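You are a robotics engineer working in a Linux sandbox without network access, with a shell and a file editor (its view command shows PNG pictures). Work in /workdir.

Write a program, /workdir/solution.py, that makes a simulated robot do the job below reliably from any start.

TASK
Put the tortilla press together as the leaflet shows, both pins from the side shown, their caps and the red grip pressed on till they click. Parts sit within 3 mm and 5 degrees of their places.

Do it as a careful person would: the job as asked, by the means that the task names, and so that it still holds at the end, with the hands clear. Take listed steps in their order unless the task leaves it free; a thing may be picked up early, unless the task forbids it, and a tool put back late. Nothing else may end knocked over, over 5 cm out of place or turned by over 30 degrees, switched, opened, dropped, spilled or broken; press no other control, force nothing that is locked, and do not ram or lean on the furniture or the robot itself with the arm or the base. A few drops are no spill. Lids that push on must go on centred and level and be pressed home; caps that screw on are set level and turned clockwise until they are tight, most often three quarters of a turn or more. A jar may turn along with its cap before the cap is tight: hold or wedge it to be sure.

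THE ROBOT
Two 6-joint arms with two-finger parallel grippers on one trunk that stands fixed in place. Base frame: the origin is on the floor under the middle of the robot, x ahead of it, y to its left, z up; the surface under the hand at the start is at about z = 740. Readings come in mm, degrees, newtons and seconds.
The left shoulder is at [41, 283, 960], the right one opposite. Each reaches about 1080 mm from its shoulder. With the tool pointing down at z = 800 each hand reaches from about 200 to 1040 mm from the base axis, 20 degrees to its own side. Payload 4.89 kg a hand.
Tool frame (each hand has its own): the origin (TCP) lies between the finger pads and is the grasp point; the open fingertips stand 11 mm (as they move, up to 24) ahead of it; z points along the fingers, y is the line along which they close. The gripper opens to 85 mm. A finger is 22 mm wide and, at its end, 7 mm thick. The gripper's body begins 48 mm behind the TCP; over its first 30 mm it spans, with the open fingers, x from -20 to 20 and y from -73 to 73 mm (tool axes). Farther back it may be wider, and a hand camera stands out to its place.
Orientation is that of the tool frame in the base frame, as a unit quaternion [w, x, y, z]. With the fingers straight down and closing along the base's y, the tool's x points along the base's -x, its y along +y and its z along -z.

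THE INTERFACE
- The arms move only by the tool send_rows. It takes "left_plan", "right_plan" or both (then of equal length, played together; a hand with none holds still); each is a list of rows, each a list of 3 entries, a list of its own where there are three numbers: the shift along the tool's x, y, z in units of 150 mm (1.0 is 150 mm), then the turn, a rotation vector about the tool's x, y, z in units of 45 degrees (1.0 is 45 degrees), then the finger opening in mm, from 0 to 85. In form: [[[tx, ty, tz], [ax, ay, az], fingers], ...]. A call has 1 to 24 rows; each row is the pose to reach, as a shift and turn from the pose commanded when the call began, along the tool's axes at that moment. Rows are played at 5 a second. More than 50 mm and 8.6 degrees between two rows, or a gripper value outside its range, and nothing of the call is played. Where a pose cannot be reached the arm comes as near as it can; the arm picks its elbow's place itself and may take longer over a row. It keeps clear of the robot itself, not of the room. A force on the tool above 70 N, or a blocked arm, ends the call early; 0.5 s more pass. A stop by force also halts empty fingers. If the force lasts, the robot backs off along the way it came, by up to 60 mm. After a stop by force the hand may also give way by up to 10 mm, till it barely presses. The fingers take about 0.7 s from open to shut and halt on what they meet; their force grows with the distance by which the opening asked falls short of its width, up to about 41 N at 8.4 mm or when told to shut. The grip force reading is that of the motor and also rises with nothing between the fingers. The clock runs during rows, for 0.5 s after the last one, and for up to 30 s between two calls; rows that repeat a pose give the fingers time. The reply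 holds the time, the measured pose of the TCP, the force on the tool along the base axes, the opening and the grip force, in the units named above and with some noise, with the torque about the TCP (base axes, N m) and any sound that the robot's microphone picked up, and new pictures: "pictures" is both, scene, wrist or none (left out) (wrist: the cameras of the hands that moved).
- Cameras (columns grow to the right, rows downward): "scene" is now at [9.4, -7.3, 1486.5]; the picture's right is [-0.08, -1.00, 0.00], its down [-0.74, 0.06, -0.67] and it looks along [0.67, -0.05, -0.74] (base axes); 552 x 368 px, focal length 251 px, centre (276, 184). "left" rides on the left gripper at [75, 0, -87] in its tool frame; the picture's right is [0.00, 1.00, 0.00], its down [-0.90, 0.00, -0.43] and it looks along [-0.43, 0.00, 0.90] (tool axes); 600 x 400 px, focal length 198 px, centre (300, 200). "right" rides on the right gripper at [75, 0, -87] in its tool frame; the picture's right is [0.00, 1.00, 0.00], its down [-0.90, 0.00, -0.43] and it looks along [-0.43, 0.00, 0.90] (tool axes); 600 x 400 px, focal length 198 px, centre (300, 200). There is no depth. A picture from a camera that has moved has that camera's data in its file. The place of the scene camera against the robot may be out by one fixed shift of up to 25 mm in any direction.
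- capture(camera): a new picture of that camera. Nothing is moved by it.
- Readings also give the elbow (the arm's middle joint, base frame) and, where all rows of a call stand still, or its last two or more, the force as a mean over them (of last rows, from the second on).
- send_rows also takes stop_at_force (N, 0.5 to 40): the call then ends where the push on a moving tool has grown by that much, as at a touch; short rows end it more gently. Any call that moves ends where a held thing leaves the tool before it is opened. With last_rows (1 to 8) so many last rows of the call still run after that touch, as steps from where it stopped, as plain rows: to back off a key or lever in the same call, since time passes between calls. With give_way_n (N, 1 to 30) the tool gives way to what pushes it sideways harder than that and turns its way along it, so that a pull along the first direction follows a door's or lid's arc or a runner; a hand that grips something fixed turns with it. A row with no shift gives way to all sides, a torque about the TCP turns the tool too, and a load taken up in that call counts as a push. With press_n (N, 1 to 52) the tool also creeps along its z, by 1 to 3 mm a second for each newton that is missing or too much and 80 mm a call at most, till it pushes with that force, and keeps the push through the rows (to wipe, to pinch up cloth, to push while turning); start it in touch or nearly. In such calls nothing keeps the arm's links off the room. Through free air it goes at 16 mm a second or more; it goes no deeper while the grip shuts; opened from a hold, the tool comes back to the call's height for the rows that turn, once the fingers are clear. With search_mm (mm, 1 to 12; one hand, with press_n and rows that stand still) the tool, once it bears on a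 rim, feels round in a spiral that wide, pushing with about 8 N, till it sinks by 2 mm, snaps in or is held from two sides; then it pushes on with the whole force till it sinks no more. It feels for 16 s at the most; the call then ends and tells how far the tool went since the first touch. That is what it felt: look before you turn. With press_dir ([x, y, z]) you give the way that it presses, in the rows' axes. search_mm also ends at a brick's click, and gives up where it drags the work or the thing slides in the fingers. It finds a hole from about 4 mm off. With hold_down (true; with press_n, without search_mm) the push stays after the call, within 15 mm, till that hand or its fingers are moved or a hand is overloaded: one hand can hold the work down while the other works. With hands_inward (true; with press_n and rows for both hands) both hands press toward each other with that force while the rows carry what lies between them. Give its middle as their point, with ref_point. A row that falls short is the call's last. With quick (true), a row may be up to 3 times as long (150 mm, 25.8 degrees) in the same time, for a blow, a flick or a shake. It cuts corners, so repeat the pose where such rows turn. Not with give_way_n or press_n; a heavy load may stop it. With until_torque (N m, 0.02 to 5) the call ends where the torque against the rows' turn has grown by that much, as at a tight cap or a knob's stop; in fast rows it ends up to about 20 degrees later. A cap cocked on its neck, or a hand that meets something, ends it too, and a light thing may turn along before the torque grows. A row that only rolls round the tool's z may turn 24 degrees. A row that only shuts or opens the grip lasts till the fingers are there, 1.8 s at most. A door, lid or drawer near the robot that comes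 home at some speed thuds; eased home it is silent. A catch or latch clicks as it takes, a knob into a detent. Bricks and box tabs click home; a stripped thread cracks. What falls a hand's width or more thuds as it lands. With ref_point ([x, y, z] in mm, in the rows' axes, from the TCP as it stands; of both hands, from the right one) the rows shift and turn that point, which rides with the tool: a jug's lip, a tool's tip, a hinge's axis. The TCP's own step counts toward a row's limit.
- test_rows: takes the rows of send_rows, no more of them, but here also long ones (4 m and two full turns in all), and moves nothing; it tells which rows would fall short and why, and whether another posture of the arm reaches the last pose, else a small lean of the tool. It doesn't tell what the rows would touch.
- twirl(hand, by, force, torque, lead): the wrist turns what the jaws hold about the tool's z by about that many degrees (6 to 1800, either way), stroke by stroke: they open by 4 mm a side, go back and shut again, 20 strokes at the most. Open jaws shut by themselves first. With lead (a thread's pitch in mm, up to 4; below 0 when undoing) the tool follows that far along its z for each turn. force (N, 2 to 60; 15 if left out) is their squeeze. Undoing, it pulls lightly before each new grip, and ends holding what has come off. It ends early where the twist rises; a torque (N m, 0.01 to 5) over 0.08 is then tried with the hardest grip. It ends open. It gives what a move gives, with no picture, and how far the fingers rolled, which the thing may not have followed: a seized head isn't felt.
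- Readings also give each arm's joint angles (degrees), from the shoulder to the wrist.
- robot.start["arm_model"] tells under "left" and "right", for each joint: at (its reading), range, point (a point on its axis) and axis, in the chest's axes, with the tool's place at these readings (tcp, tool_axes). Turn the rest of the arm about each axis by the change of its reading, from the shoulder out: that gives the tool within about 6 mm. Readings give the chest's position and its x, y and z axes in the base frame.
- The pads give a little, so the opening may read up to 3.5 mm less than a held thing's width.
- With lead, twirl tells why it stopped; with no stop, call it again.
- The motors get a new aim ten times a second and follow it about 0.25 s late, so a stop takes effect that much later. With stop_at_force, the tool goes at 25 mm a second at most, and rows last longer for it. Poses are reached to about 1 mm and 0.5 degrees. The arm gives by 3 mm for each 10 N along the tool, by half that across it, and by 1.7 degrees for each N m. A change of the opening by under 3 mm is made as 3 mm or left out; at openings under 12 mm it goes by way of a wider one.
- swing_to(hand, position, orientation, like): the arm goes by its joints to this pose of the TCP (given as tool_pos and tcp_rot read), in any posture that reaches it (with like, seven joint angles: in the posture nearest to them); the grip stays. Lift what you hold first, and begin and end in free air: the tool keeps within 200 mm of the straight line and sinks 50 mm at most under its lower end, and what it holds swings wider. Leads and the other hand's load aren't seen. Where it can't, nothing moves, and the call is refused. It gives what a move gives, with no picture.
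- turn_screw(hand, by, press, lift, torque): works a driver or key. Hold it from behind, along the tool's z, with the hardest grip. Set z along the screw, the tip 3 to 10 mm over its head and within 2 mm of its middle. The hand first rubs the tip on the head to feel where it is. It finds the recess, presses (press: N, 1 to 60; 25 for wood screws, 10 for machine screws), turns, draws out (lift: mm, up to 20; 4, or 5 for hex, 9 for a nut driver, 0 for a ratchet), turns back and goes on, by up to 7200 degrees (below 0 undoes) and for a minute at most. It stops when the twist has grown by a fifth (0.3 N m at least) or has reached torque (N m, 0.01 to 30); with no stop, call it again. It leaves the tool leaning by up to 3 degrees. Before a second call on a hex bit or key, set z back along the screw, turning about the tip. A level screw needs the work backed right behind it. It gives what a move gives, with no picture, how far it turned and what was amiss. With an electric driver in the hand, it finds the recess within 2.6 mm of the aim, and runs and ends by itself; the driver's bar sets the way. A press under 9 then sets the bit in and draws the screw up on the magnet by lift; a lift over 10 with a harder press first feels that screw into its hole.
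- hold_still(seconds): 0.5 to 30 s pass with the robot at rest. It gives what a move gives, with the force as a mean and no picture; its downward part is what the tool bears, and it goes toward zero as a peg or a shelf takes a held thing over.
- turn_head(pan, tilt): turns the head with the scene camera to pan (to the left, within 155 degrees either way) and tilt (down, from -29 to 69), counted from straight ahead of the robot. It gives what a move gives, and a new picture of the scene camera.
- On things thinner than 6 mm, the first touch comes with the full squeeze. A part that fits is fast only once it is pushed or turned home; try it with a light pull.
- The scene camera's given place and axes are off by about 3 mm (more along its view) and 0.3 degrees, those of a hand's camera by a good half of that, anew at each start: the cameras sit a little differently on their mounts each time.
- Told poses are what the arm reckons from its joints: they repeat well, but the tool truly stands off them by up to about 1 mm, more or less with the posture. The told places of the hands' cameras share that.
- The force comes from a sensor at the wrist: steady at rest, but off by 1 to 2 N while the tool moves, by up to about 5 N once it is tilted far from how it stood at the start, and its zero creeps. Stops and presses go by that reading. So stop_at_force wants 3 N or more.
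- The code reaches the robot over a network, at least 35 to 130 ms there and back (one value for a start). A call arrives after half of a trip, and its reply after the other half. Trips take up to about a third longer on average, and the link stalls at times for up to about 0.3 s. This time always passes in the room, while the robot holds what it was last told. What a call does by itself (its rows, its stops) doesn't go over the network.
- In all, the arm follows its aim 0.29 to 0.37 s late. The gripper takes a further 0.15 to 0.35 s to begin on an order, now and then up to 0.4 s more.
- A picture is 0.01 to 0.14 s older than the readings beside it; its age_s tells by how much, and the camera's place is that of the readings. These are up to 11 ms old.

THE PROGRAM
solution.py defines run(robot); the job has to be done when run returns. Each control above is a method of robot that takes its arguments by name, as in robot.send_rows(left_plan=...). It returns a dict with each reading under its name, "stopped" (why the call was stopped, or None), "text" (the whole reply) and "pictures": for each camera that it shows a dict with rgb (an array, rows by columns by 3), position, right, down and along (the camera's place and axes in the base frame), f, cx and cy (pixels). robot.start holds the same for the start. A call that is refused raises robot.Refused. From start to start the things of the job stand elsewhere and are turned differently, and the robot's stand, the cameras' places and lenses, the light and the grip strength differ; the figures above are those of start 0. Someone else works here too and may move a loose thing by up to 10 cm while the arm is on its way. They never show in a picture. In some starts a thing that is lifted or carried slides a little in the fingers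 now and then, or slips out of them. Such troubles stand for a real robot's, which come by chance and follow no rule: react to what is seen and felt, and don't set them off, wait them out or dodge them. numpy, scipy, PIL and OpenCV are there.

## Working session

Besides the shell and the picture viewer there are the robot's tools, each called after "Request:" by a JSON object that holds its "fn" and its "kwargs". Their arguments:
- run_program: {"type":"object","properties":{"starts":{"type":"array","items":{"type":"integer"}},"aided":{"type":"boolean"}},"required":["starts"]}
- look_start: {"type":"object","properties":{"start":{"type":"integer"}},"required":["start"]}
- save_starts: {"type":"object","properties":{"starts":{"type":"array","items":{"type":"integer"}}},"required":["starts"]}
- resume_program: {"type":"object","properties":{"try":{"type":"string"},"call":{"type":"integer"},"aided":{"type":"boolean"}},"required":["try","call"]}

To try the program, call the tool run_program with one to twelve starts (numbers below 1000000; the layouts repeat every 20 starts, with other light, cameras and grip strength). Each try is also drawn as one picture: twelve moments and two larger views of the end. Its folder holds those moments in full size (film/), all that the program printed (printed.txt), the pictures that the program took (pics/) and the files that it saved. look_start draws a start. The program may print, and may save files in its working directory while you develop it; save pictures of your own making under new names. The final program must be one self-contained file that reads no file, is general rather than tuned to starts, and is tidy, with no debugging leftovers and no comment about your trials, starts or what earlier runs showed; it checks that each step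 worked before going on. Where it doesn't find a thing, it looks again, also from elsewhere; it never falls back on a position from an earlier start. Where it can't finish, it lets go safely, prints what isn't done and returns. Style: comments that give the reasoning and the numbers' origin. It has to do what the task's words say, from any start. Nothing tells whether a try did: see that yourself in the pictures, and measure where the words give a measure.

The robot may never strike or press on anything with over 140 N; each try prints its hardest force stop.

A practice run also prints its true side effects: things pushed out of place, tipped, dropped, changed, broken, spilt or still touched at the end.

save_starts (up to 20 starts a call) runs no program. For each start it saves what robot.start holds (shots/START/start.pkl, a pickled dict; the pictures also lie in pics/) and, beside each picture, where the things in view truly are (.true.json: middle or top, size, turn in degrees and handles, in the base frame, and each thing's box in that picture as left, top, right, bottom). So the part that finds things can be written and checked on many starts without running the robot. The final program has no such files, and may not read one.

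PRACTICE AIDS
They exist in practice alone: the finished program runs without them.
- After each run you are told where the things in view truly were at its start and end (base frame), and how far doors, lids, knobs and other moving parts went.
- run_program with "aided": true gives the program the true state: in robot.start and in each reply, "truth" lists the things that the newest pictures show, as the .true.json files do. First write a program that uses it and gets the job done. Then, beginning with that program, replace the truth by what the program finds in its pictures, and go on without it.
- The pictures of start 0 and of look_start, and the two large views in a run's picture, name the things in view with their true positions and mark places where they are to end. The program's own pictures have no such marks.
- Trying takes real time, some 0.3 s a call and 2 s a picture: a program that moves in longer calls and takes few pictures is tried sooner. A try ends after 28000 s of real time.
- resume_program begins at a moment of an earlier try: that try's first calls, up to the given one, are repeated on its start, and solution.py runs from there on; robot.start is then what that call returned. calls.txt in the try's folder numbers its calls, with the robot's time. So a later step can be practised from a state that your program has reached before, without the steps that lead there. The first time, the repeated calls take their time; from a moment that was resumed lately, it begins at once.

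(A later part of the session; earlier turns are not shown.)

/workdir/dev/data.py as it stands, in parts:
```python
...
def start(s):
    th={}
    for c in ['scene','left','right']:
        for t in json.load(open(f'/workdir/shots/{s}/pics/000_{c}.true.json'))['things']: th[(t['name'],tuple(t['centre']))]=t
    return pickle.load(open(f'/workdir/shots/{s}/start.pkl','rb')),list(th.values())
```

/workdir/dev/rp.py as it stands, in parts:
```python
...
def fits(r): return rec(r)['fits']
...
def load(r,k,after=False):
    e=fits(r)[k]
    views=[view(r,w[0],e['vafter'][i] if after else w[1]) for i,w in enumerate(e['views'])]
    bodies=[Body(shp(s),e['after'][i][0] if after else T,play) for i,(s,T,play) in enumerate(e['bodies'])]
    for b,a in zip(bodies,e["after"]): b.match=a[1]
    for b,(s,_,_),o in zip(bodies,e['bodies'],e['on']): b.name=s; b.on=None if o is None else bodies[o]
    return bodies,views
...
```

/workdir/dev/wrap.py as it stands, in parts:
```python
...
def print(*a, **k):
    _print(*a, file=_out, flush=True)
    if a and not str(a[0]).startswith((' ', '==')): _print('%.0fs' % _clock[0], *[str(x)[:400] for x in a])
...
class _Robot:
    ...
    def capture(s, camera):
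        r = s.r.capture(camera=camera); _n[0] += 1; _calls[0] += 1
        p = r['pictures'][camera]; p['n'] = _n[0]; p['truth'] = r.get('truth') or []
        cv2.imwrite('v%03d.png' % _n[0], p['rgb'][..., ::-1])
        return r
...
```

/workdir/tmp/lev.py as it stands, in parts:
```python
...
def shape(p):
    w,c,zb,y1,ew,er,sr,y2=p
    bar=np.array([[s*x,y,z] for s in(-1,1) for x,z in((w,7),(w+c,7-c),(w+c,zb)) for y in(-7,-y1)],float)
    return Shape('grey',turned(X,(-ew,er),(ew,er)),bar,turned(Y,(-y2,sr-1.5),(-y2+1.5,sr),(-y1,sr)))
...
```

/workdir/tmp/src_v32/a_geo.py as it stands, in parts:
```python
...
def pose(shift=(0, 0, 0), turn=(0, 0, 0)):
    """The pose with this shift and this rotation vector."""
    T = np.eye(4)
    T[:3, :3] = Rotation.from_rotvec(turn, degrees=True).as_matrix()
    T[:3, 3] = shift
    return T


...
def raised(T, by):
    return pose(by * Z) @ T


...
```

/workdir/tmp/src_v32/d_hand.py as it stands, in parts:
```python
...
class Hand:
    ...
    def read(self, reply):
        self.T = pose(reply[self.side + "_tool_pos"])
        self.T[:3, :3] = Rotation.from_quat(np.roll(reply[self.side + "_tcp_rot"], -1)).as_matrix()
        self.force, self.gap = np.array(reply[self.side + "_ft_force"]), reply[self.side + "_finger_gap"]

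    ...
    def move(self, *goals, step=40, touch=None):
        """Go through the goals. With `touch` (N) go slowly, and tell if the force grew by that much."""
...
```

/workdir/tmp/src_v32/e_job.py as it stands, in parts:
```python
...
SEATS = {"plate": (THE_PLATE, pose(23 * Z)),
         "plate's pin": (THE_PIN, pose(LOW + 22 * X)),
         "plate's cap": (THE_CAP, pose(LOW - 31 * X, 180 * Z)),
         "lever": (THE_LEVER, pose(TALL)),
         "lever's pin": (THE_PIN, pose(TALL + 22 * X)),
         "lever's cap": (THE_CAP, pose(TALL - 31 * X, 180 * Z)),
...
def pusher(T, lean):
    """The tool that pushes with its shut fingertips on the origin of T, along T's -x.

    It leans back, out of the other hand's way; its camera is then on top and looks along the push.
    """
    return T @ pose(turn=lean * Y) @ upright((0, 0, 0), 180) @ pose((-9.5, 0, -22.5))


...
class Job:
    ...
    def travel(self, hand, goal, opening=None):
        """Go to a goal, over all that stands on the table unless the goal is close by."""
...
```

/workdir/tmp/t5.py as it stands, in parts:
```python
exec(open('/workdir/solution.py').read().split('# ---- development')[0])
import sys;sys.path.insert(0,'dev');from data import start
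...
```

```bash
cd /workdir && echo "#### 89"; grep -n -E '^(==|  off|Look|Not|The|  DROP|   .*(close_on|TOUCH))' runs/037_start89/log.txt | cut -c1-200 | sed -n '/DROP lever row/,$p' | head -60; echo "#### 93"; grep -n -B12 -A3 'did not get where' runs/037_start93/log.txt | cut -c1-220
```

```text
#### 89
171:  DROP lever row 33 of 38 [521.8  33.4 844. ]
172:Looking again: [test] dropped the lever.
178:  off plate [0.8 0.3] plate's pin [0.3 0.5] plate's cap [0.4 0.3]
179:== ('lay_in', 'lever') 901s #458 cpu 138
189:   954s #473 play r [553.7  -6.  808.2] F [-0.5 -0.1  0.2] gap 23.5 TOUCH 
190:Looking again: the fingers missed the lever.
196:  off plate [11.7  0.3] plate's pin [0.4 0.2] plate's cap [0.7 0.1]
197:== ('centre', 'plate') 996s #500 cpu 167
198:   1007s #503 play l [506.7  34.3 808. ] F [-0.3  0.4  2.3] gap 52.5 TOUCH 
199:Looking again: the fingers met something at the plate.
205:  off plate [11.7  0.3] plate's pin [0.5 0.4] plate's cap [0.9 0.1]
206:== ('centre', 'plate') 1037s #524 cpu 170
207:   1048s #527 play l [506.7  34.9 807.4] F [ 0.  -1.5  0.9] gap 52.5 TOUCH 
208:Looking again: the fingers met something at the plate.
214:  off plate [11.3  0.3] plate's pin [0.4 0.2] plate's cap [0.8 0.2]
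215:== ('centre', 'plate') 1080s #548 cpu 173
216:   1090s #551 play l [508.9  34.6 807.9] F [0.2 0.1 0.5] gap 52.5 TOUCH 
217:Looking again: the fingers met something at the plate.
223:  off plate [11.2  0.2] plate's pin [0.3 0.2] plate's cap [0.6 0.3]
224:== ('centre', 'plate') 1121s #572 cpu 175
225:   1132s #575 play l [506.9  34.3 807.2] F [0.3 0.1 2. ] gap 52.5 TOUCH 
226:Looking again: the fingers met something at the plate.
232:  off plate [9.6 0.2] plate's pin [0.4 0.3] plate's cap [0.7 0.2]
233:== ('centre', 'plate') 1162s #596 cpu 177
234:   1173s #599 play l [507.4  34.  807.2] F [0.4 0.5 1. ] gap 52.5 TOUCH 
235:Looking again: the fingers met something at the plate.
241:  off plate [11.2  0.3] plate's pin [0.4 0.1] plate's cap [0.7 0.3]
242:== ('lay_in', 'lever') 1205s #620 cpu 180
256:   1258s #635 play r [549.3  32.5 833.3] F [ 0.1  0.1 -2.5] gap 16.0 TOUCH 
259:   1263s #639 play r [547.7  31.6 815.5] F [ 0.3 -0.1 -2. ] gap 16.0 TOUCH 
261:  off plate [11.   0.2] plate's pin [0.1 0.2] plate's cap [0.5 0.3] lever [0.2 1.7]
262:== ('slide_on', "lever's pin") 1276s #647 cpu 210
276:  off plate [10.9  0.2] plate's pin [0.1 0.2] plate's cap [0.5 0.4] lever [0.9 0.7] lever's pin [0.2 0.6]
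277:== ('slide_on', "lever's cap") 1381s #695 cpu 231
291:  DROP lever's cap row 15 of 40 [718.6 241.6 855.2]
292:Looking again: [test] dropped the lever's cap.
298:  off plate [11.   0.2] plate's pin [0.3 0.2] plate's cap [0.4 0.5] lever [0.7 0.8] lever's pin [0.2 0.1]
299:== ('slide_on', "lever's cap") 1455s #729 cpu 249
316:  off plate [11.   0.3] plate's pin [0.2 0.2] plate's cap [0.2 0.4] lever [1.  0.6] lever's pin [0.5 0.2] lever's cap [1.  0.3]
317:== ('press_home', "lever's cap") 1531s #761 cpu 265
319:   1546s #765 play r [602.5 -38.3 804.8] F [-0.1 -2.1 -3.7] gap 0.0 TOUCH 
322:  off plate [11.1  0.2] plate's pin [0.2 0.2] plate's cap [0.3 0.3] lever [1.  0.2] lever's pin [0.3 0.3] lever's cap [0.2 0.2]
323:== ('slide_on', 'grip') 1569s #779 cpu 266
330:  DROP grip row 7 of 24 [ 659.8 -166.5  855.4]
331:Looking again: [test] dropped the grip.
347:  off plate [6.3 0. ] plate's pin [0.5 0.3] plate's cap [0.7 0.4] lever [0.5 0.1] lever's pin [0.5 0.3] lever's cap [0.3 0.2]
348:== ('slide_on', 'grip') 1626s #813 cpu 278
362:  off plate [6.4 0.1] plate's pin [0.5 0.3] plate's cap [1.  0.3] lever [0.5 0.6] lever's pin [0.5 0.2] lever's cap [0.4 0.3] grip [0.6 0.6]
363:== ('press_home', 'grip') 1718s #857 cpu 290
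364:   1728s #860 play r [356.1  47.3 816.2] F [-0.5  0.2 -0.1] gap 0.0 TOUCH 
365:   1734s #862 play l [638.1  22.9 806.9] F [ 1.8 -0.8 -0.6] gap 0.0 TOUCH 
368:  off plate [6. 0.] plate's pin [0.4 0.4] plate's cap [1.  0.3] lever [0.5 0.6] lever's pin [0.5 0.2] lever's cap [0.3 0.3] grip [0.4 0.6]
369:== None 1756s #876 cpu 291
370:Not done: plate.
#### 93
44-  fit 114 inspect [41, 42] base 0.57 e [ 1.1 -1.1 -0.2] 0.5 t0 | plate 0.12 e [-16.5 -12.1 -20.7] -10.2 t14
45-  off
46-== ('lay_in', 'plate') 263s #147 cpu 22
47-  recognise [38] 0.67 plate 0.00 e [ 17.7  15.  -20.5] 21.2 t14
48-  recognise [41, 42] 0.96 plate 0.00 e [24.3 -5.   6.6] 142.7 t14
49-  recognise [44, 43] 1.13 plate 0.00 e [24.3 -5.9  7.2] 139.0 t14
50-  refine 153 [44, 43] plate 0.86 e [ 0.9 -0.7  1.2] 0.0 t14 [17 15 14 17 11] slant 15
51-  refine 244 [44, 43, 45] plate 0.86 e [ 1.  -0.6  1.3] 0.2 t14 [12 21 86 86] slant 15
52-  fit 248 find [45] plate 0.87 e [ 0.9 -0.4  1.3] 0.3 t14
53-   296s #156 play l [550.9   8.3 818.1] F [0.7 0.4 0.5] gap 28.4  
54-  fit 250 sight [46] plate 0.87 e [ 0.9 -0.3  1.8] 0.2 t6 | base 0.85 e [ 0.9 -0.6 -0.3] 0.4 t0
55-  slid [ 0.8  0.2  0.5  0.5 -4.2 -0.3] gap 11.9
56:Looking again: the left hand did not get where it should.
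57-   308s #162 play l [756.7 178.6 780.6] F [ 0.3  0.4 -4.8] gap 11.9 TOUCH 
58-  fit 251 inspect [53, 54] base 0.89 e [ 0.7 -0.2  0. ] -0.3 t0 | plate 0.15 e [-249.  -171.3   23.5] -132.4 t0
59-  off
```

```bash
cd /workdir && ls runs/037_start85 | grep -v '^v[0-9]' ; sed -n 320,328p runs/037_start85/calls.txt | cut -c1-300; sed -n '60,105p' runs/037_start85/log.txt | grep -v recognise | cut -c1-200; python - <<'EOF'
import pickle
d=pickle.load(open('/workdir/runs/037_start85/fits.pkl','rb'))
for n in (80,81,82,83,84):
    print(n,[(t['name'],[round(c) for c in t['centre']],round(t['yaw']),round(t['tilt'])) for t in d['views'][n][5]])
EOF
cat tmp/sh.py; python tmp/sh.py 2 1 037.85:80,81,82,84
```

```text
calls.txt
film
film.png
fits.pkl
log.txt
pics
printed.txt
solution.py
320 652.0 s capture
321 654.2 s send_rows
322 654.3 s capture
323 660.7 s send_rows
324 662.3 s send_rows
325 667.1 s send_rows
326 672.7 s send_rows
327 673.7 s send_rows
328 674.9 s send_rows
  fit 275 inspect [45, 46] base 0.64 e [ 1.2  0.9 -0.2] -0.4 t0 | plate 0.94 e [1.5 0.6 0.4] 0.5 t0
  off plate [0.5 0.1]
== ('slide_on', "plate's pin") 348s #176 cpu 46
  refine 432 [48, 47, 49] pin 0.86 e [ 0.2 -1.1  0.2] -0.1 t90 [85 31 45 15] slant 0
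  fit 436 find [49] pin 0.87 e [-0.2 -1.   0.2] -0.3 t90
   375s #185 play r [ 863.  -204.3  772.6] F [-0.8 -0.8  0.1] gap 34.4  
  DROP plate's pin row 6 of 17 [ 599.2 -162.1  854.6]
Looking again: [test] dropped the plate's pin.
  fit 437 inspect [56, 57] base 0.63 e [ 0.4 -0.5 -0.3] -0.4 t0 | plate 0.94 e [ 0.7 -0.9  0.2] 0.6 t0 | pin 0.00 e [-307.3   78.4   26.8] 72.6 t95
  fit 438 inspect [56, 57] base 0.63 e [ 0.4 -0.5 -0.3] -0.4 t0 | plate 0.94 e [ 0.7 -0.9  0.2] 0.6 t0 | pin 0.00 e [-305.3   63.5   26.8] 72.6 t95
  fit 439 inspect [56, 57] base 0.63 e [ 0.4 -0.5 -0.3] -0.4 t0 | plate 0.94 e [ 0.7 -0.9  0.2] 0.6 t0 | pin 0.00 e [-303.4   48.7   26.8] 72.6 t95
  off plate [0.6 0.1]
== ('slide_on', "plate's pin") 414s #210 cpu 56
  refine 644 [59, 58] pin 0.91 e [ 0.  -1.2  0.3] 86.8 t95 [59 58 58 57 12] slant 5
  refine 735 [59, 58, 60] pin 0.94 e [ 0.  -1.2  0.2] 86.9 t95 [43 13 93 29 94] slant 5
  fit 742 find [60] pin 0.98 e [ 0.1 -1.2  0.2] 86.9 t95
   444s #219 play r [ 743.3 -137.2  766.7] F [-0.2 -1.6  0.2] gap 34.4  
  fit 744 sight [61, 62] pin 0.91 e [-0.4 -0.9  0.2] 89.6 t90 | base 0.52 e [-0.6 -1.  -0.2] -0.4 t0 | plate 0.61 e [ 0.3 -1.6  0.3] -0.0 t0
  slid [ 0.2  0.   0.1  0.1 -0.4  0.1] gap 18.4
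  feel  short 0.6 aside [ 0.3 -0.6 -0.2]
  fit 745 inspect [63, 64] base 0.58 e [ 0.4 -0.6 -0.2] -0.4 t0 | plate 0.93 e [ 0.2 -0.6  0.3] -0.1 t0 | pin 0.83 e [ 0.4 -0.9 -0.2] 90.8 t89
  off plate [1.2 0.3] plate's pin [1.  0.6]
== ('slide_on', "plate's cap") 514s #257 cpu 72
  refine 898 [66, 65, 67] cap 0.88 e [-0.6  0.5  0.2] -0.3 t90 [87 56 71 55] slant 0
  refine 902 [66, 65, 67]  [56 54 55] slant 0
  fit 905 find [67] cap 0.82 e [-0.8  0.2  0.2] -0.3 t90
   537s #266 play l [588.7 373.4 765.3] F [0.  0.1 0.9] gap 35.2  
  DROP plate's cap row 11 of 16 [415.4  34.4 789.9]
Looking again: [test] dropped the plate's cap.
80 [('press base', [523, -14, 774], -82, 0), ('press plate', [509, -16, 776], -83, 0), ('press lever', [507, -344, 762], -25, 90), ('hinge pin', [424, -29, 773], -172, 90), ('hinge pin', [920, -186, 755], -103, 90), ('lever grip', [786, -377, 752], 149, 90), ('pin cap', [528, 271, 748], 60, 90), ('pin cap', [417, 31, 772], -172, 90), ('narrow drying board', [504, -351, 747], -115, 0)]
81 [('press base', [523, -14, 774], -82, 0), ('press plate', [509, -16, 776], -83, 0), ('press lever', [507, -344, 762], -25, 90), ('hinge pin', [424, -29, 772], -172, 90), ('hinge pin', [920, -186, 755], -103, 90), ('lever grip', [786, -377, 752], 149, 90), ('pin cap', [528, 271, 748], 60, 90), ('pin cap', [419, 6, 772], -173, 90), ('narrow drying board', [504, -351, 747], -115, 0), ('pin rest', [895, -179, 746], -105, 0), ('instruction leaflet', [949, 112, 873], -87, 0)]
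82 [('press base', [523, -14, 774], -82, 0), ('press plate', [509, -16, 776], -83, 0), ('press lever', [507, -344, 762], -25, 90), ('hinge pin', [424, -29, 772], -172, 90), ('hinge pin', [920, -186, 755], -103, 90), ('lever grip', [786, -377, 752], 149, 90), ('pin cap', [528, 271, 748], 60, 90), ('pin cap', [419, 6, 772], -173, 90), ('narrow drying board', [504, -351, 747], -115, 0), ('instruction leaflet', [949, 112, 873], -87, 0), ('pin rest', [895, -179, 746], -105, 0)]
83 [('press base', [526, -34, 774], -70, 0), ('press plate', [513, -40, 776], -70, 0), ('press lever', [507, -344, 762], -25, 90), ('hinge pin', [435, -77, 773], 23, 89), ('hinge pin', [920, -186, 755], -103, 90), ('lever grip', [786, -377, 752], 149, 90), ('pin cap', [528, 271, 748], 60, 90), ('pin cap', [395, -68, 748], -151, 90), ('narrow drying board', [504, -351, 747], -115, 0)]
84 [('press base', [526, -34, 774], -70, 0), ('press plate', [513, -40, 776], -70, 0), ('press lever', [507, -344, 762], -25, 90), ('hinge pin', [435, -77, 773], 23, 89), ('hinge pin', [920, -186, 755], -103, 90), ('lever grip', [786, -377, 752], 149, 90), ('pin cap', [528, 271, 748], 60, 90), ('pin cap', [395, -68, 748], -151, 90), ('narrow drying board', [504, -351, 747], -115, 0)]
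import cv2,numpy as np,sys
# usage: sh.py cols scale run.start:n,n,...
ims=[]
for a in sys.argv[3:]:
    r,ns=a.split(':'); r,s=r.split('.')
    for n in ns.split(','):
        i=cv2.imread('/workdir/runs/%03d_start%s/v%03d.png'%(int(r),s,int(n))); i=cv2.resize(i,None,fx=float(sys.argv[2]),fy=float(sys.argv[2]),interpolation=cv2.INTER_AREA if float(sys.argv[2])<1 else cv2.INTER_CUBIC)
        cv2.putText(i,'%s.%s v%s'%(r,s,n),(4,14),0,.5,(255,255,255)); ims.append(i)
c=int(sys.argv[1]); ims+=[ims[0]*0]*(-len(ims)%c)
cv2.imwrite('/workdir/tmp/a.png',np.vstack([np.hstack(ims[i:i+c]) for i in range(0,len(ims),c)]))
```

```bash
cd /workdir && cat > solution.py <<'EOF'
import cv2, numpy as np
def run(robot):
    r = robot.start
    print(r['text'][:900])
    ims = []
    for cam in ('scene', 'left', 'right'):
        r = robot.capture(camera=cam)
        ims.append(cv2.resize(r['pictures'][cam]['rgb'][..., ::-1], (600, 400)))
        if cam == 'left': print([(t['name'], [round(c) for c in t['centre']], round(t['yaw']), round(t['tilt'])) for t in r['truth']])
    cv2.imwrite('state.png', np.hstack(ims))
EOF
```

```text
(no output)
```

Request:
{"fn": "resume_program", "kwargs": {"try": "037_start85", "call": 325, "aided": true}}

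```text
start 85: the program ran to its end; ended at 668 s after 3 calls; force stops 1, the hardest at 134 N; side effects: none; picture: runs/038_start85/film.png
truly, at the start (base frame, mm): press base middle [622.0, -87.0, 774.0], turned 73.0 degrees; press plate middle [712.0, 161.0, 753.0], turned -165.0 degrees; press lever middle [507.0, -344.0, 762.0], turned -25.0 degrees; hinge pin middle [871.0, -173.0, 755.0], turned -105.0 degrees; hinge pin middle [920.0, -186.0, 755.0], turned -105.0 degrees; lever grip middle [786.0, -377.0, 752.0], turned 149.0 degrees; pin cap middle [528.0, 271.0, 748.0], turned 60.0 degrees; pin cap middle [587.0, 368.0, 748.0], turned 69.0 degrees; narrow drying board middle [504.0, -351.0, 747.0], turned -115.0 degrees; instruction leaflet middle [949.0, 112.0, 873.0], turned -87.0 degrees
truly, at the end (base frame, mm): press base middle [526.0, -34.0, 774.0], turned -70.0 degrees; press plate middle [513.0, -40.0, 776.0], turned -70.0 degrees; press lever middle [507.0, -344.0, 762.0], turned -25.0 degrees; hinge pin middle [435.0, -77.0, 773.0], turned 23.0 degrees; hinge pin middle [920.0, -186.0, 755.0], turned -103.0 degrees; lever grip middle [786.0, -377.0, 752.0], turned 149.0 degrees; pin cap middle [528.0, 271.0, 748.0], turned 60.0 degrees; pin cap middle [395.0, -68.0, 748.0], turned -151.0 degrees; narrow drying board middle [504.0, -351.0, 747.0], turned -115.0 degrees
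clock: 667.1
left_tool_pos: [416.2, 36.7, 780.3]
left_tcp_rot: [0.279, 0.682, -0.596, 0.32]
left_ft_force: [1.8, 1.3, 0.5]
left_torque: [-0.08, 0.19, -0.17]
left_finger_gap: 0.0
left_grip_force: 38.6
left_joint angles: [10.7, 38.8, 0.0, 140.8, 200.4, 43.2, 117.5]
left_elbow: [319.9, 364.0, 1290.9]
right_tool_pos: [435.4, -101.9, 806.0]
right_tcp_rot: [-0.319, 0.598, 0.682, 0.275]
right_ft_force: [-3.4, 0.9, 0.3]
right_torque: [-0.05, -0.35, -0.32]
right_finger_gap: 0.0
right_grip_force: 38.3
right_joint angles: [0.1, 24.1, 0.0, 136.6, 151.3, 40.8, 78.2]
right_elbow: [233.1, -413.0, 1348.1]
right joints allow a turn about the tool's z of: [90.0, -250.0]
chest position: [0.2, 0.2, 959.9]
chest axes: [[1.0, 0.0, 0.0], [0.0, 1.0, -0.0001], [0.0, 0.0001, 1.0]]
head pan, tilt: [-4.2, 47.7]
stops so far: 1, the hardest at 134 N
stopped in row 21 (right hand): the force on the tool passed its li
[('press base', [526, -34, 774], -70, 0), ('press plate', [513, -40, 776], -70, 0), ('press lever', [507, -344, 762], -25, 90), ('hinge pin', [435, -77, 773], 23, 89), ('hinge pin', [920, -186, 755], -103, 90), ('lever grip', [786, -377, 752], 149, 90), ('pin cap', [528, 271, 748], 60, 90), ('pin cap', [395, -68, 748], -151, 90), ('narrow drying board', [504, -351, 747], -115, 0)]
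```

View /workdir/runs/038_start85/state.png

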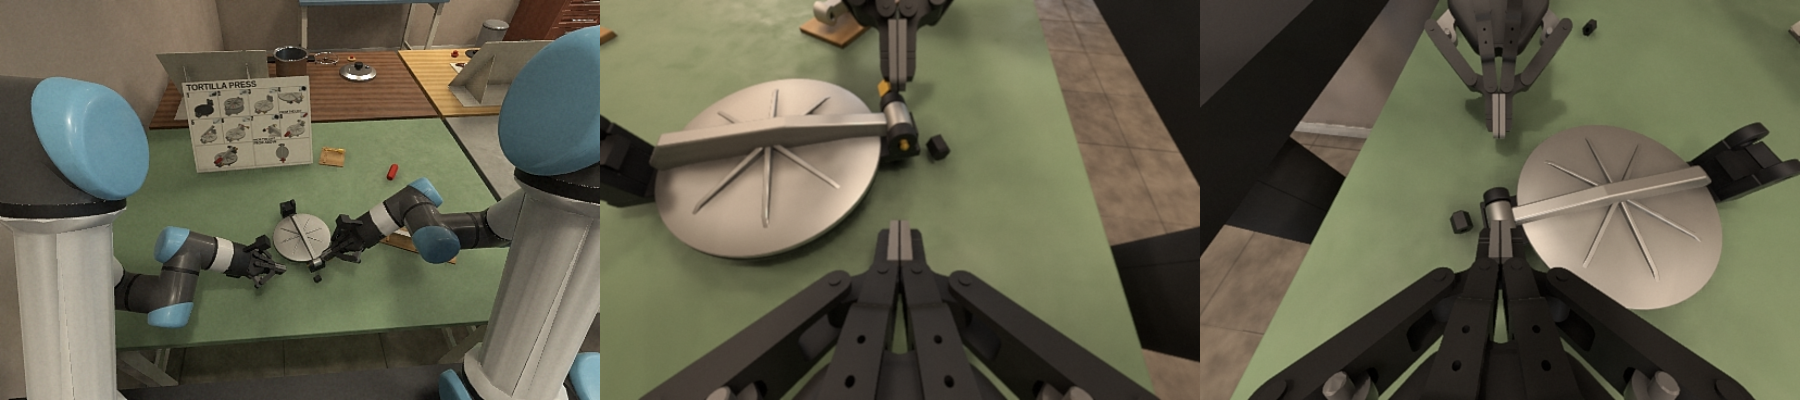

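Request:
{"fn": "resume_program", "kwargs": {"try": "037_start85", "call": 324, "aided": true}}

```text
start 85: the program ran to its end; ended at 663 s after 3 calls; force stops 0; side effects: tp cap1 is still touched; picture: runs/039_start85/film.png
truly, at the start (base frame, mm): press base middle [622.0, -87.0, 774.0], turned 73.0 degrees; press plate middle [712.0, 161.0, 753.0], turned -165.0 degrees; press lever middle [507.0, -344.0, 762.0], turned -25.0 degrees; hinge pin middle [871.0, -173.0, 755.0], turned -105.0 degrees; hinge pin middle [920.0, -186.0, 755.0], turned -105.0 degrees; lever grip middle [786.0, -377.0, 752.0], turned 149.0 degrees; pin cap middle [528.0, 271.0, 748.0], turned 60.0 degrees; pin cap middle [587.0, 368.0, 748.0], turned 69.0 degrees; narrow drying board middle [504.0, -351.0, 747.0], turned -115.0 degrees; instruction leaflet middle [949.0, 112.0, 873.0], turned -87.0 degrees
truly, at the end (base frame, mm): press base middle [523.0, -14.0, 774.0], turned -82.0 degrees; press plate middle [509.0, -16.0, 776.0], turned -83.0 degrees; press lever middle [507.0, -344.0, 762.0], turned -25.0 degrees; hinge pin middle [424.0, -31.0, 772.0], turned -172.0 degrees; hinge pin middle [920.0, -186.0, 755.0], turned -103.0 degrees; lever grip middle [786.0, -377.0, 752.0], turned 149.0 degrees; pin cap middle [420.0, 3.0, 772.0], turned -172.0 degrees; narrow drying board middle [504.0, -351.0, 747.0], turned -115.0 degrees
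clock: 662.3
left_tool_pos: [416.2, 37.1, 780.3]
left_tcp_rot: [0.278, 0.682, -0.596, 0.319]
left_ft_force: [1.8, 4.3, 0.5]
left_torque: [-0.06, 0.24, -0.2]
left_finger_gap: 0.0
left_grip_force: 38.1
left_joint angles: [10.7, 38.7, 0.0, 140.9, 200.3, 43.3, 117.4]
left_elbow: [319.9, 364.0, 1291.9]
right_tool_pos: [480.1, -340.2, 939.8]
right_tcp_rot: [0.0, -0.001, 1.0, 0.001]
right_ft_force: [-1.4, -0.2, 0.8]
right_torque: [0.03, -0.19, -0.01]
right_finger_gap: 0.0
right_grip_force: 38.7
right_joint angles: [-7.6, -4.0, 0.0, 125.0, 121.0, 89.9, -7.6]
right_elbow: [31.1, -409.1, 1383.9]
left joints allow a turn about the tool's z of: [290.0, -50.0]
chest position: [0.2, 0.2, 959.9]
chest axes: [[1.0, 0.0, 0.0], [0.0, 1.0, -0.0001], [0.0, 0.0001, 1.0]]
head pan, tilt: [-4.2, 47.7]
[('press base', [523, -14, 774], -82, 0), ('press plate', [509, -16, 776], -83, 0), ('press lever', [507, -344, 762], -25, 90), ('hinge pin', [424, -31, 772], -172, 90), ('hinge pin', [920, -186, 755], -103, 90), ('lever grip', [786, -377, 752], 149, 90), ('pin cap', [528, 271, 748], 60, 90), ('pin cap', [420, 3, 772], -172, 90), ('narrow drying board', [504, -351, 747], -115, 0)]
```

```bash
cd /workdir && cat src/*.py > solution.py && cat >> solution.py <<'EOF'

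def run(robot):
    for side in ('left', 'right'):
        robot.start['pictures'][side] = robot.capture(camera=side)['pictures'][side]
    job = Job(robot); h = job.right; h.opening = 0
    def tell(tag):
        r = robot.capture(camera='left')
        print(tag, r['clock'], h.T[:3, 3].round(), h.force, [(t['name'], [round(c) for c in t['centre']], round(t['yaw'])) for t in r['truth'] if t['name'] in ('press base', 'pin cap')])
    base = pose((523, -14, 740), -82.4 * Z)
    goal = pusher(base @ SEATS["plate's pin"][1] @ pose(32 * X), 50)
    tell('before')
    h.move(raised(goal, 855 - goal[2, 3])); tell('above')
    for i in (60, 45, 30, 15, 0):
        s = h.move(raised(goal, i), touch=4); tell('down %d %s' % (i, s))
        if s: break
EOF
```

```text
(no output)
```

Request:
{"fn": "resume_program", "kwargs": {"try": "037_start85", "call": 324, "aided": true}}

```text
start 85: the program crashed; ended at 663 s after 3 calls; force stops 0; side effects: tp cap1 is still touched; picture: runs/040_start85/film.png
truly, at the start (base frame, mm): press base middle [622.0, -87.0, 774.0], turned 73.0 degrees; press plate middle [712.0, 161.0, 753.0], turned -165.0 degrees; press lever middle [507.0, -344.0, 762.0], turned -25.0 degrees; hinge pin middle [871.0, -173.0, 755.0], turned -105.0 degrees; hinge pin middle [920.0, -186.0, 755.0], turned -105.0 degrees; lever grip middle [786.0, -377.0, 752.0], turned 149.0 degrees; pin cap middle [528.0, 271.0, 748.0], turned 60.0 degrees; pin cap middle [587.0, 368.0, 748.0], turned 69.0 degrees; narrow drying board middle [504.0, -351.0, 747.0], turned -115.0 degrees; instruction leaflet middle [949.0, 112.0, 873.0], turned -87.0 degrees
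truly, at the end (base frame, mm): press base middle [523.0, -14.0, 774.0], turned -82.0 degrees; press plate middle [509.0, -16.0, 776.0], turned -83.0 degrees; press lever middle [507.0, -344.0, 762.0], turned -25.0 degrees; hinge pin middle [424.0, -31.0, 772.0], turned -172.0 degrees; hinge pin middle [920.0, -186.0, 755.0], turned -103.0 degrees; lever grip middle [786.0, -377.0, 752.0], turned 149.0 degrees; pin cap middle [420.0, 3.0, 772.0], turned -172.0 degrees; narrow drying board middle [504.0, -351.0, 747.0], turned -115.0 degrees
Traceback (most recent call last):
  File "solution.py", line 1172, in run
    tell('before')
    ~~~~^^^^^^^^^^
  File "solution.py", line 1169, in tell
    print(tag, r['clock'], h.T[:3, 3].round(), h.force, [(t['name'], [round(c) for c in t['centre']], round(t['yaw'])) for t in r['truth'] if t['name'] in ('press base', 'pin cap')])
               ~^^^^^^^^^
KeyError: 'clock'
```

```bash
cd /workdir && sed -i "s/print(tag, r\['clock'\], /print(tag, /" solution.py
```

```text
(no output)
```

Request:
{"fn": "resume_program", "kwargs": {"try": "037_start85", "call": 324, "aided": true}}

```text
start 85: the program ran to its end; ended at 676 s after 15 calls; force stops 0; side effects: tp cap1 is still touched; picture: runs/041_start85/film.png
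truly, at the start (base frame, mm): press base middle [622.0, -87.0, 774.0], turned 73.0 degrees; press plate middle [712.0, 161.0, 753.0], turned -165.0 degrees; press lever middle [507.0, -344.0, 762.0], turned -25.0 degrees; hinge pin middle [871.0, -173.0, 755.0], turned -105.0 degrees; hinge pin middle [920.0, -186.0, 755.0], turned -105.0 degrees; lever grip middle [786.0, -377.0, 752.0], turned 149.0 degrees; pin cap middle [528.0, 271.0, 748.0], turned 60.0 degrees; pin cap middle [587.0, 368.0, 748.0], turned 69.0 degrees; narrow drying board middle [504.0, -351.0, 747.0], turned -115.0 degrees; instruction leaflet middle [949.0, 112.0, 873.0], turned -87.0 degrees
truly, at the end (base frame, mm): press base middle [523.0, -14.0, 774.0], turned -82.0 degrees; press plate middle [509.0, -16.0, 776.0], turned -83.0 degrees; press lever middle [507.0, -344.0, 762.0], turned -25.0 degrees; hinge pin middle [424.0, -31.0, 772.0], turned -172.0 degrees; hinge pin middle [920.0, -186.0, 755.0], turned -103.0 degrees; lever grip middle [786.0, -377.0, 752.0], turned 149.0 degrees; pin cap middle [528.0, 271.0, 748.0], turned 60.0 degrees; pin cap middle [420.0, 3.0, 772.0], turned -172.0 degrees; narrow drying board middle [504.0, -351.0, 747.0], turned -115.0 degrees
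before [ 480. -340.  940.] [-1.4 -0.2  0.8] [('press base', [523, -14, 774], -82), ('pin cap', [420, 3, 772], -172)]
above [ 436. -104.  854.] [-3.2  1.8  0.4] [('press base', [523, -14, 774], -82), ('pin cap', [420, 3, 772], -172)]
down 60 False [ 436. -104.  840.] [-3.3  1.   0.9] [('press base', [523, -14, 774], -82), ('pin cap', [420, 3, 772], -172)]
down 45 False [ 435. -104.  825.] [-2.7  2.   0.2] [('press base', [523, -14, 774], -82), ('pin cap', [420, 3, 772], -172)]
down 30 False [ 435. -103.  810.] [-3.   1.7  0.6] [('press base', [523, -14, 774], -82), ('pin cap', [420, 3, 772], -172)]
down 15 False [ 435. -104.  795.] [-3.6  1.9  0.4] [('press base', [523, -14, 774], -82), ('pin cap', [420, 3, 772], -172)]
down 0 False [ 435. -104.  780.] [-2.5  1.7  0.4] [('press base', [523, -14, 774], -82), ('pin cap', [420, 3, 772], -172)]
```

```bash
cd /workdir && python - <<'EOF'
import pickle,numpy as np
np.set_printoptions(precision=1,suppress=True)
d=pickle.load(open('runs/037_start85/fits.pkl','rb'))
f=d['fits'][1339]
for b,a in zip(f['bodies'],f['after']): print(b[0], a[0][:3,3])
EOF
python - <<'EOF'
s=open('/workdir/solution.py').read()
i=s.index("    h.move(raised(goal, 855")
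s=s[:i]+'''    try: job.travel(h, goal, 0)
    except Trouble as t: print(str(t)[:120])
    tell('after')
'''
open('/workdir/solution.py','w').write(s)
EOF
```

```text
press base [523.2 -13.1 739.8]
press plate [522.8 -13.4 762.8]
hinge pin [427.3 -46.9 772.8]
pin cap [420.3   5.9 772.9]
```

Request:
{"fn": "resume_program", "kwargs": {"try": "037_start85", "call": 324, "aided": true}}

```text
start 85: the program ran to its end; ended at 668 s after 5 calls; force stops 0; side effects: tp pin0 is still touched; picture: runs/042_start85/film.png
truly, at the start (base frame, mm): press base middle [622.0, -87.0, 774.0], turned 73.0 degrees; press plate middle [712.0, 161.0, 753.0], turned -165.0 degrees; press lever middle [507.0, -344.0, 762.0], turned -25.0 degrees; hinge pin middle [871.0, -173.0, 755.0], turned -105.0 degrees; hinge pin middle [920.0, -186.0, 755.0], turned -105.0 degrees; lever grip middle [786.0, -377.0, 752.0], turned 149.0 degrees; pin cap middle [528.0, 271.0, 748.0], turned 60.0 degrees; pin cap middle [587.0, 368.0, 748.0], turned 69.0 degrees; narrow drying board middle [504.0, -351.0, 747.0], turned -115.0 degrees; instruction leaflet middle [949.0, 112.0, 873.0], turned -87.0 degrees
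truly, at the end (base frame, mm): press base middle [524.0, -21.0, 774.0], turned -77.0 degrees; press plate middle [511.0, -23.0, 776.0], turned -76.0 degrees; press lever middle [507.0, -344.0, 762.0], turned -25.0 degrees; hinge pin middle [428.0, -45.0, 773.0], turned -169.0 degrees; hinge pin middle [920.0, -186.0, 755.0], turned -103.0 degrees; lever grip middle [786.0, -377.0, 752.0], turned 149.0 degrees; pin cap middle [528.0, 271.0, 748.0], turned 60.0 degrees; pin cap middle [380.0, 18.0, 748.0], turned 108.0 degrees; narrow drying board middle [504.0, -351.0, 747.0], turned -115.0 degrees
before [ 480. -340.  940.] [-1.4 -0.2  0.8] [('press base', [523, -14, 774], -82), ('pin cap', [420, 3, 772], -172)]
after [ 436. -106.  780.] [-1.7 -3.6  3.4] [('press base', [524, -21, 774], -77), ('pin cap', [380, 18, 748], 108)]
```

```bash
cd /workdir && ls runs/042_start85/film && python - <<'EOF'
import cv2,glob,numpy as np
fs=sorted(glob.glob('/workdir/runs/042_start85/film/*.png'))
ims=[cv2.imread(f) for f in fs]; print([i.shape for i in ims][:2])
out=[]
for f,i in list(zip(fs,ims))[:12]:
    h,w=i.shape[:2]; c=i[int(h*.3):int(h*.85),int(w*.3):int(w*.8)]; c=cv2.resize(c,(480,350),interpolation=cv2.INTER_CUBIC); cv2.putText(c,f.split('/')[-1],(4,14),0,.5,(255,255,255)); out.append(c)
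out+=[out[0]*0]*(-len(out)%4)
cv2.imwrite('/workdir/tmp/a.png',np.vstack([np.hstack(out[i:i+4]) for i in range(0,len(out),4)]))
EOF
```

```text
00_661s.png
01_661s.png
02_661s.png
03_661s.png
04_661s.png
05_661s.png
06_668s.png
07_668s.png
08_668s.png
09_668s.png
10_668s.png
11_668s.png
[(400, 640, 3), (400, 640, 3)]
```

View /workdir/tmp/a.png

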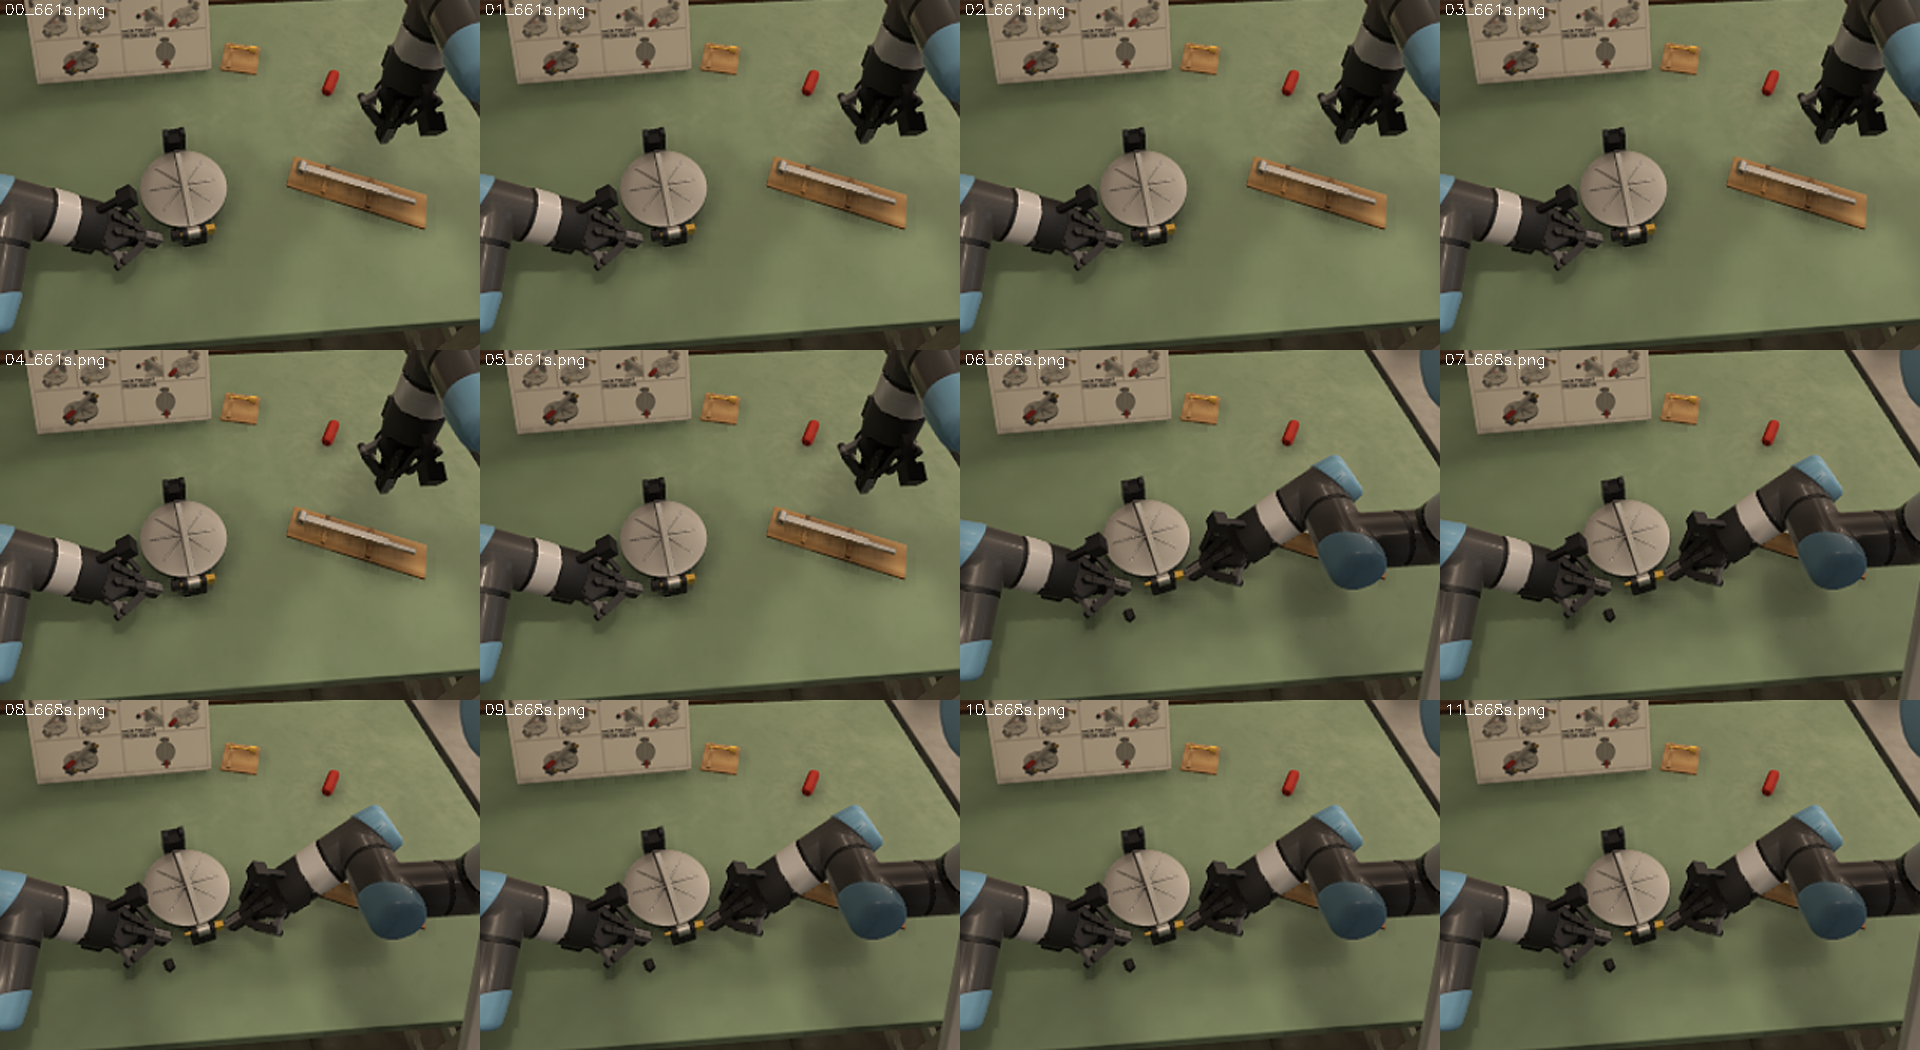

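```bash
cd /workdir && python - <<'EOF'
s=open('/workdir/solution.py').read()
i=s.index("    try: job.travel(h, goal, 0)")
s=s[:i]+'''    home = h.aim; l = job.left; l.opening = 0
    def go(up):
        try: h.move(raised(home, up), raised(goal, up + 855 - goal[2, 3]), raised(goal, up))
        except Trouble as t: print(str(t)[:120])
        tell('after up %d' % up); print('   left', l.T[:3, 3], l.force)
        h.move(raised(h.aim, 80), step=15); h.move(home)
    h.move(raised(home, 60)); go(60)
    l.move(pose((-3, 25, 0)) @ l.aim, step=5); tell('left back')
    go(0)
'''
open('/workdir/solution.py','w').write(s)
EOF
```

```text
(no output)
```

Request:
{"fn": "resume_program", "kwargs": {"try": "037_start85", "call": 324, "aided": true}}

```text
start 85: the program crashed; ended at 664 s after 4 calls; force stops 1, the hardest at 70 N; side effects: none; picture: runs/043_start85/film.png
truly, at the start (base frame, mm): press base middle [622.0, -87.0, 774.0], turned 73.0 degrees; press plate middle [712.0, 161.0, 753.0], turned -165.0 degrees; press lever middle [507.0, -344.0, 762.0], turned -25.0 degrees; hinge pin middle [871.0, -173.0, 755.0], turned -105.0 degrees; hinge pin middle [920.0, -186.0, 755.0], turned -105.0 degrees; lever grip middle [786.0, -377.0, 752.0], turned 149.0 degrees; pin cap middle [528.0, 271.0, 748.0], turned 60.0 degrees; pin cap middle [587.0, 368.0, 748.0], turned 69.0 degrees; narrow drying board middle [504.0, -351.0, 747.0], turned -115.0 degrees; instruction leaflet middle [949.0, 112.0, 873.0], turned -87.0 degrees
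truly, at the end (base frame, mm): press base middle [526.0, -34.0, 774.0], turned -71.0 degrees; press plate middle [512.0, -40.0, 776.0], turned -71.0 degrees; press lever middle [507.0, -344.0, 762.0], turned -25.0 degrees; hinge pin middle [436.0, -82.0, 773.0], turned -161.0 degrees; hinge pin middle [920.0, -186.0, 755.0], turned -103.0 degrees; lever grip middle [786.0, -377.0, 752.0], turned 149.0 degrees; pin cap middle [425.0, 1.0, 749.0], turned -117.0 degrees; narrow drying board middle [504.0, -351.0, 747.0], turned -115.0 degrees
before [ 480. -340.  940.] [-1.4 -0.2  0.8] [('press base', [523, -14, 774], -82), ('pin cap', [420, 3, 772], -172)]
Traceback (most recent call last):
  File "solution.py", line 1179, in run
    h.move(raised(home, 60)); go(60)
    ~~~~~~^^^^^^^^^^^^^^^^^^
  File "solution.py", line 433, in move
    stopped = play({self: self.route(goals, 8 if touch else step)}, touch)
  File "solution.py", line 495, in play
    raise Trouble(reply["stopped"])
<run_path>.Trouble: stopped in row 3 (left hand): the force on the tool passed its limit at 70 N (the readings are from after the stop); the commanded pose is now the measured one
```

```bash
cd /workdir && python - <<'EOF'
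s=open('/workdir/solution.py').read()
i=s.index("    home = h.aim; l = job.left")
s=s[:i]+'''    home = h.aim; l = job.left; l.opening = 0; l0 = l.aim
    for back in (25, 10, 4, 2):
        l.move(pose((-0.13 * back, back, 0)) @ l0, step=3)
        for T in (raised(home, 60), home):
            try: h.move(T)
            except Trouble as t: print(str(t)[:120]); tell('stop'); return
        tell('back %d' % back); print('   left', l.T[:3, 3], l.force)
'''
open('/workdir/solution.py','w').write(s)
EOF
```

```text
(no output)
```

Request:
{"fn": "resume_program", "kwargs": {"try": "037_start85", "call": 324, "aided": true}}

```text
start 85: the program ran to its end; ended at 681 s after 19 calls; force stops 0; side effects: none; picture: runs/044_start85/film.png
truly, at the start (base frame, mm): press base middle [622.0, -87.0, 774.0], turned 73.0 degrees; press plate middle [712.0, 161.0, 753.0], turned -165.0 degrees; press lever middle [507.0, -344.0, 762.0], turned -25.0 degrees; hinge pin middle [871.0, -173.0, 755.0], turned -105.0 degrees; hinge pin middle [920.0, -186.0, 755.0], turned -105.0 degrees; lever grip middle [786.0, -377.0, 752.0], turned 149.0 degrees; pin cap middle [528.0, 271.0, 748.0], turned 60.0 degrees; pin cap middle [587.0, 368.0, 748.0], turned 69.0 degrees; narrow drying board middle [504.0, -351.0, 747.0], turned -115.0 degrees; instruction leaflet middle [949.0, 112.0, 873.0], turned -87.0 degrees
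truly, at the end (base frame, mm): press base middle [523.0, -14.0, 774.0], turned -82.0 degrees; press plate middle [509.0, -16.0, 776.0], turned -83.0 degrees; press lever middle [507.0, -344.0, 762.0], turned -25.0 degrees; hinge pin middle [424.0, -31.0, 772.0], turned -172.0 degrees; hinge pin middle [920.0, -186.0, 755.0], turned -103.0 degrees; lever grip middle [786.0, -377.0, 752.0], turned 149.0 degrees; pin cap middle [420.0, 3.0, 772.0], turned -172.0 degrees; narrow drying board middle [504.0, -351.0, 747.0], turned -115.0 degrees
before [ 480. -340.  940.] [-1.4 -0.2  0.8] [('press base', [523, -14, 774], -82), ('pin cap', [420, 3, 772], -172)]
back 25 [ 480. -340.  940.] [-0.7 -0.3  0.7] [('press base', [523, -14, 774], -82), ('pin cap', [420, 3, 772], -172)]
   left [413.2  61.6 780.1] [1.5 0.7 0.7]
back 10 [ 480. -340.  940.] [-0.9 -0.7  0.6] [('press base', [523, -14, 774], -82), ('pin cap', [420, 3, 772], -172)]
   left [414.4  46.8 780. ] [2.  1.7 0.2]
back 4 [ 480. -341.  940.] [-0.4 -0.3  0.7] [('press base', [523, -14, 774], -82), ('pin cap', [420, 3, 772], -172)]
   left [415.6  41.1 780.2] [1.8 1.4 0.6]
back 2 [ 480. -341.  940.] [-0.9 -0.3  0.8] [('press base', [523, -14, 774], -82), ('pin cap', [420, 3, 772], -172)]
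   left [415.6  39.1 780. ] [1.8 1.7 0. ]
```

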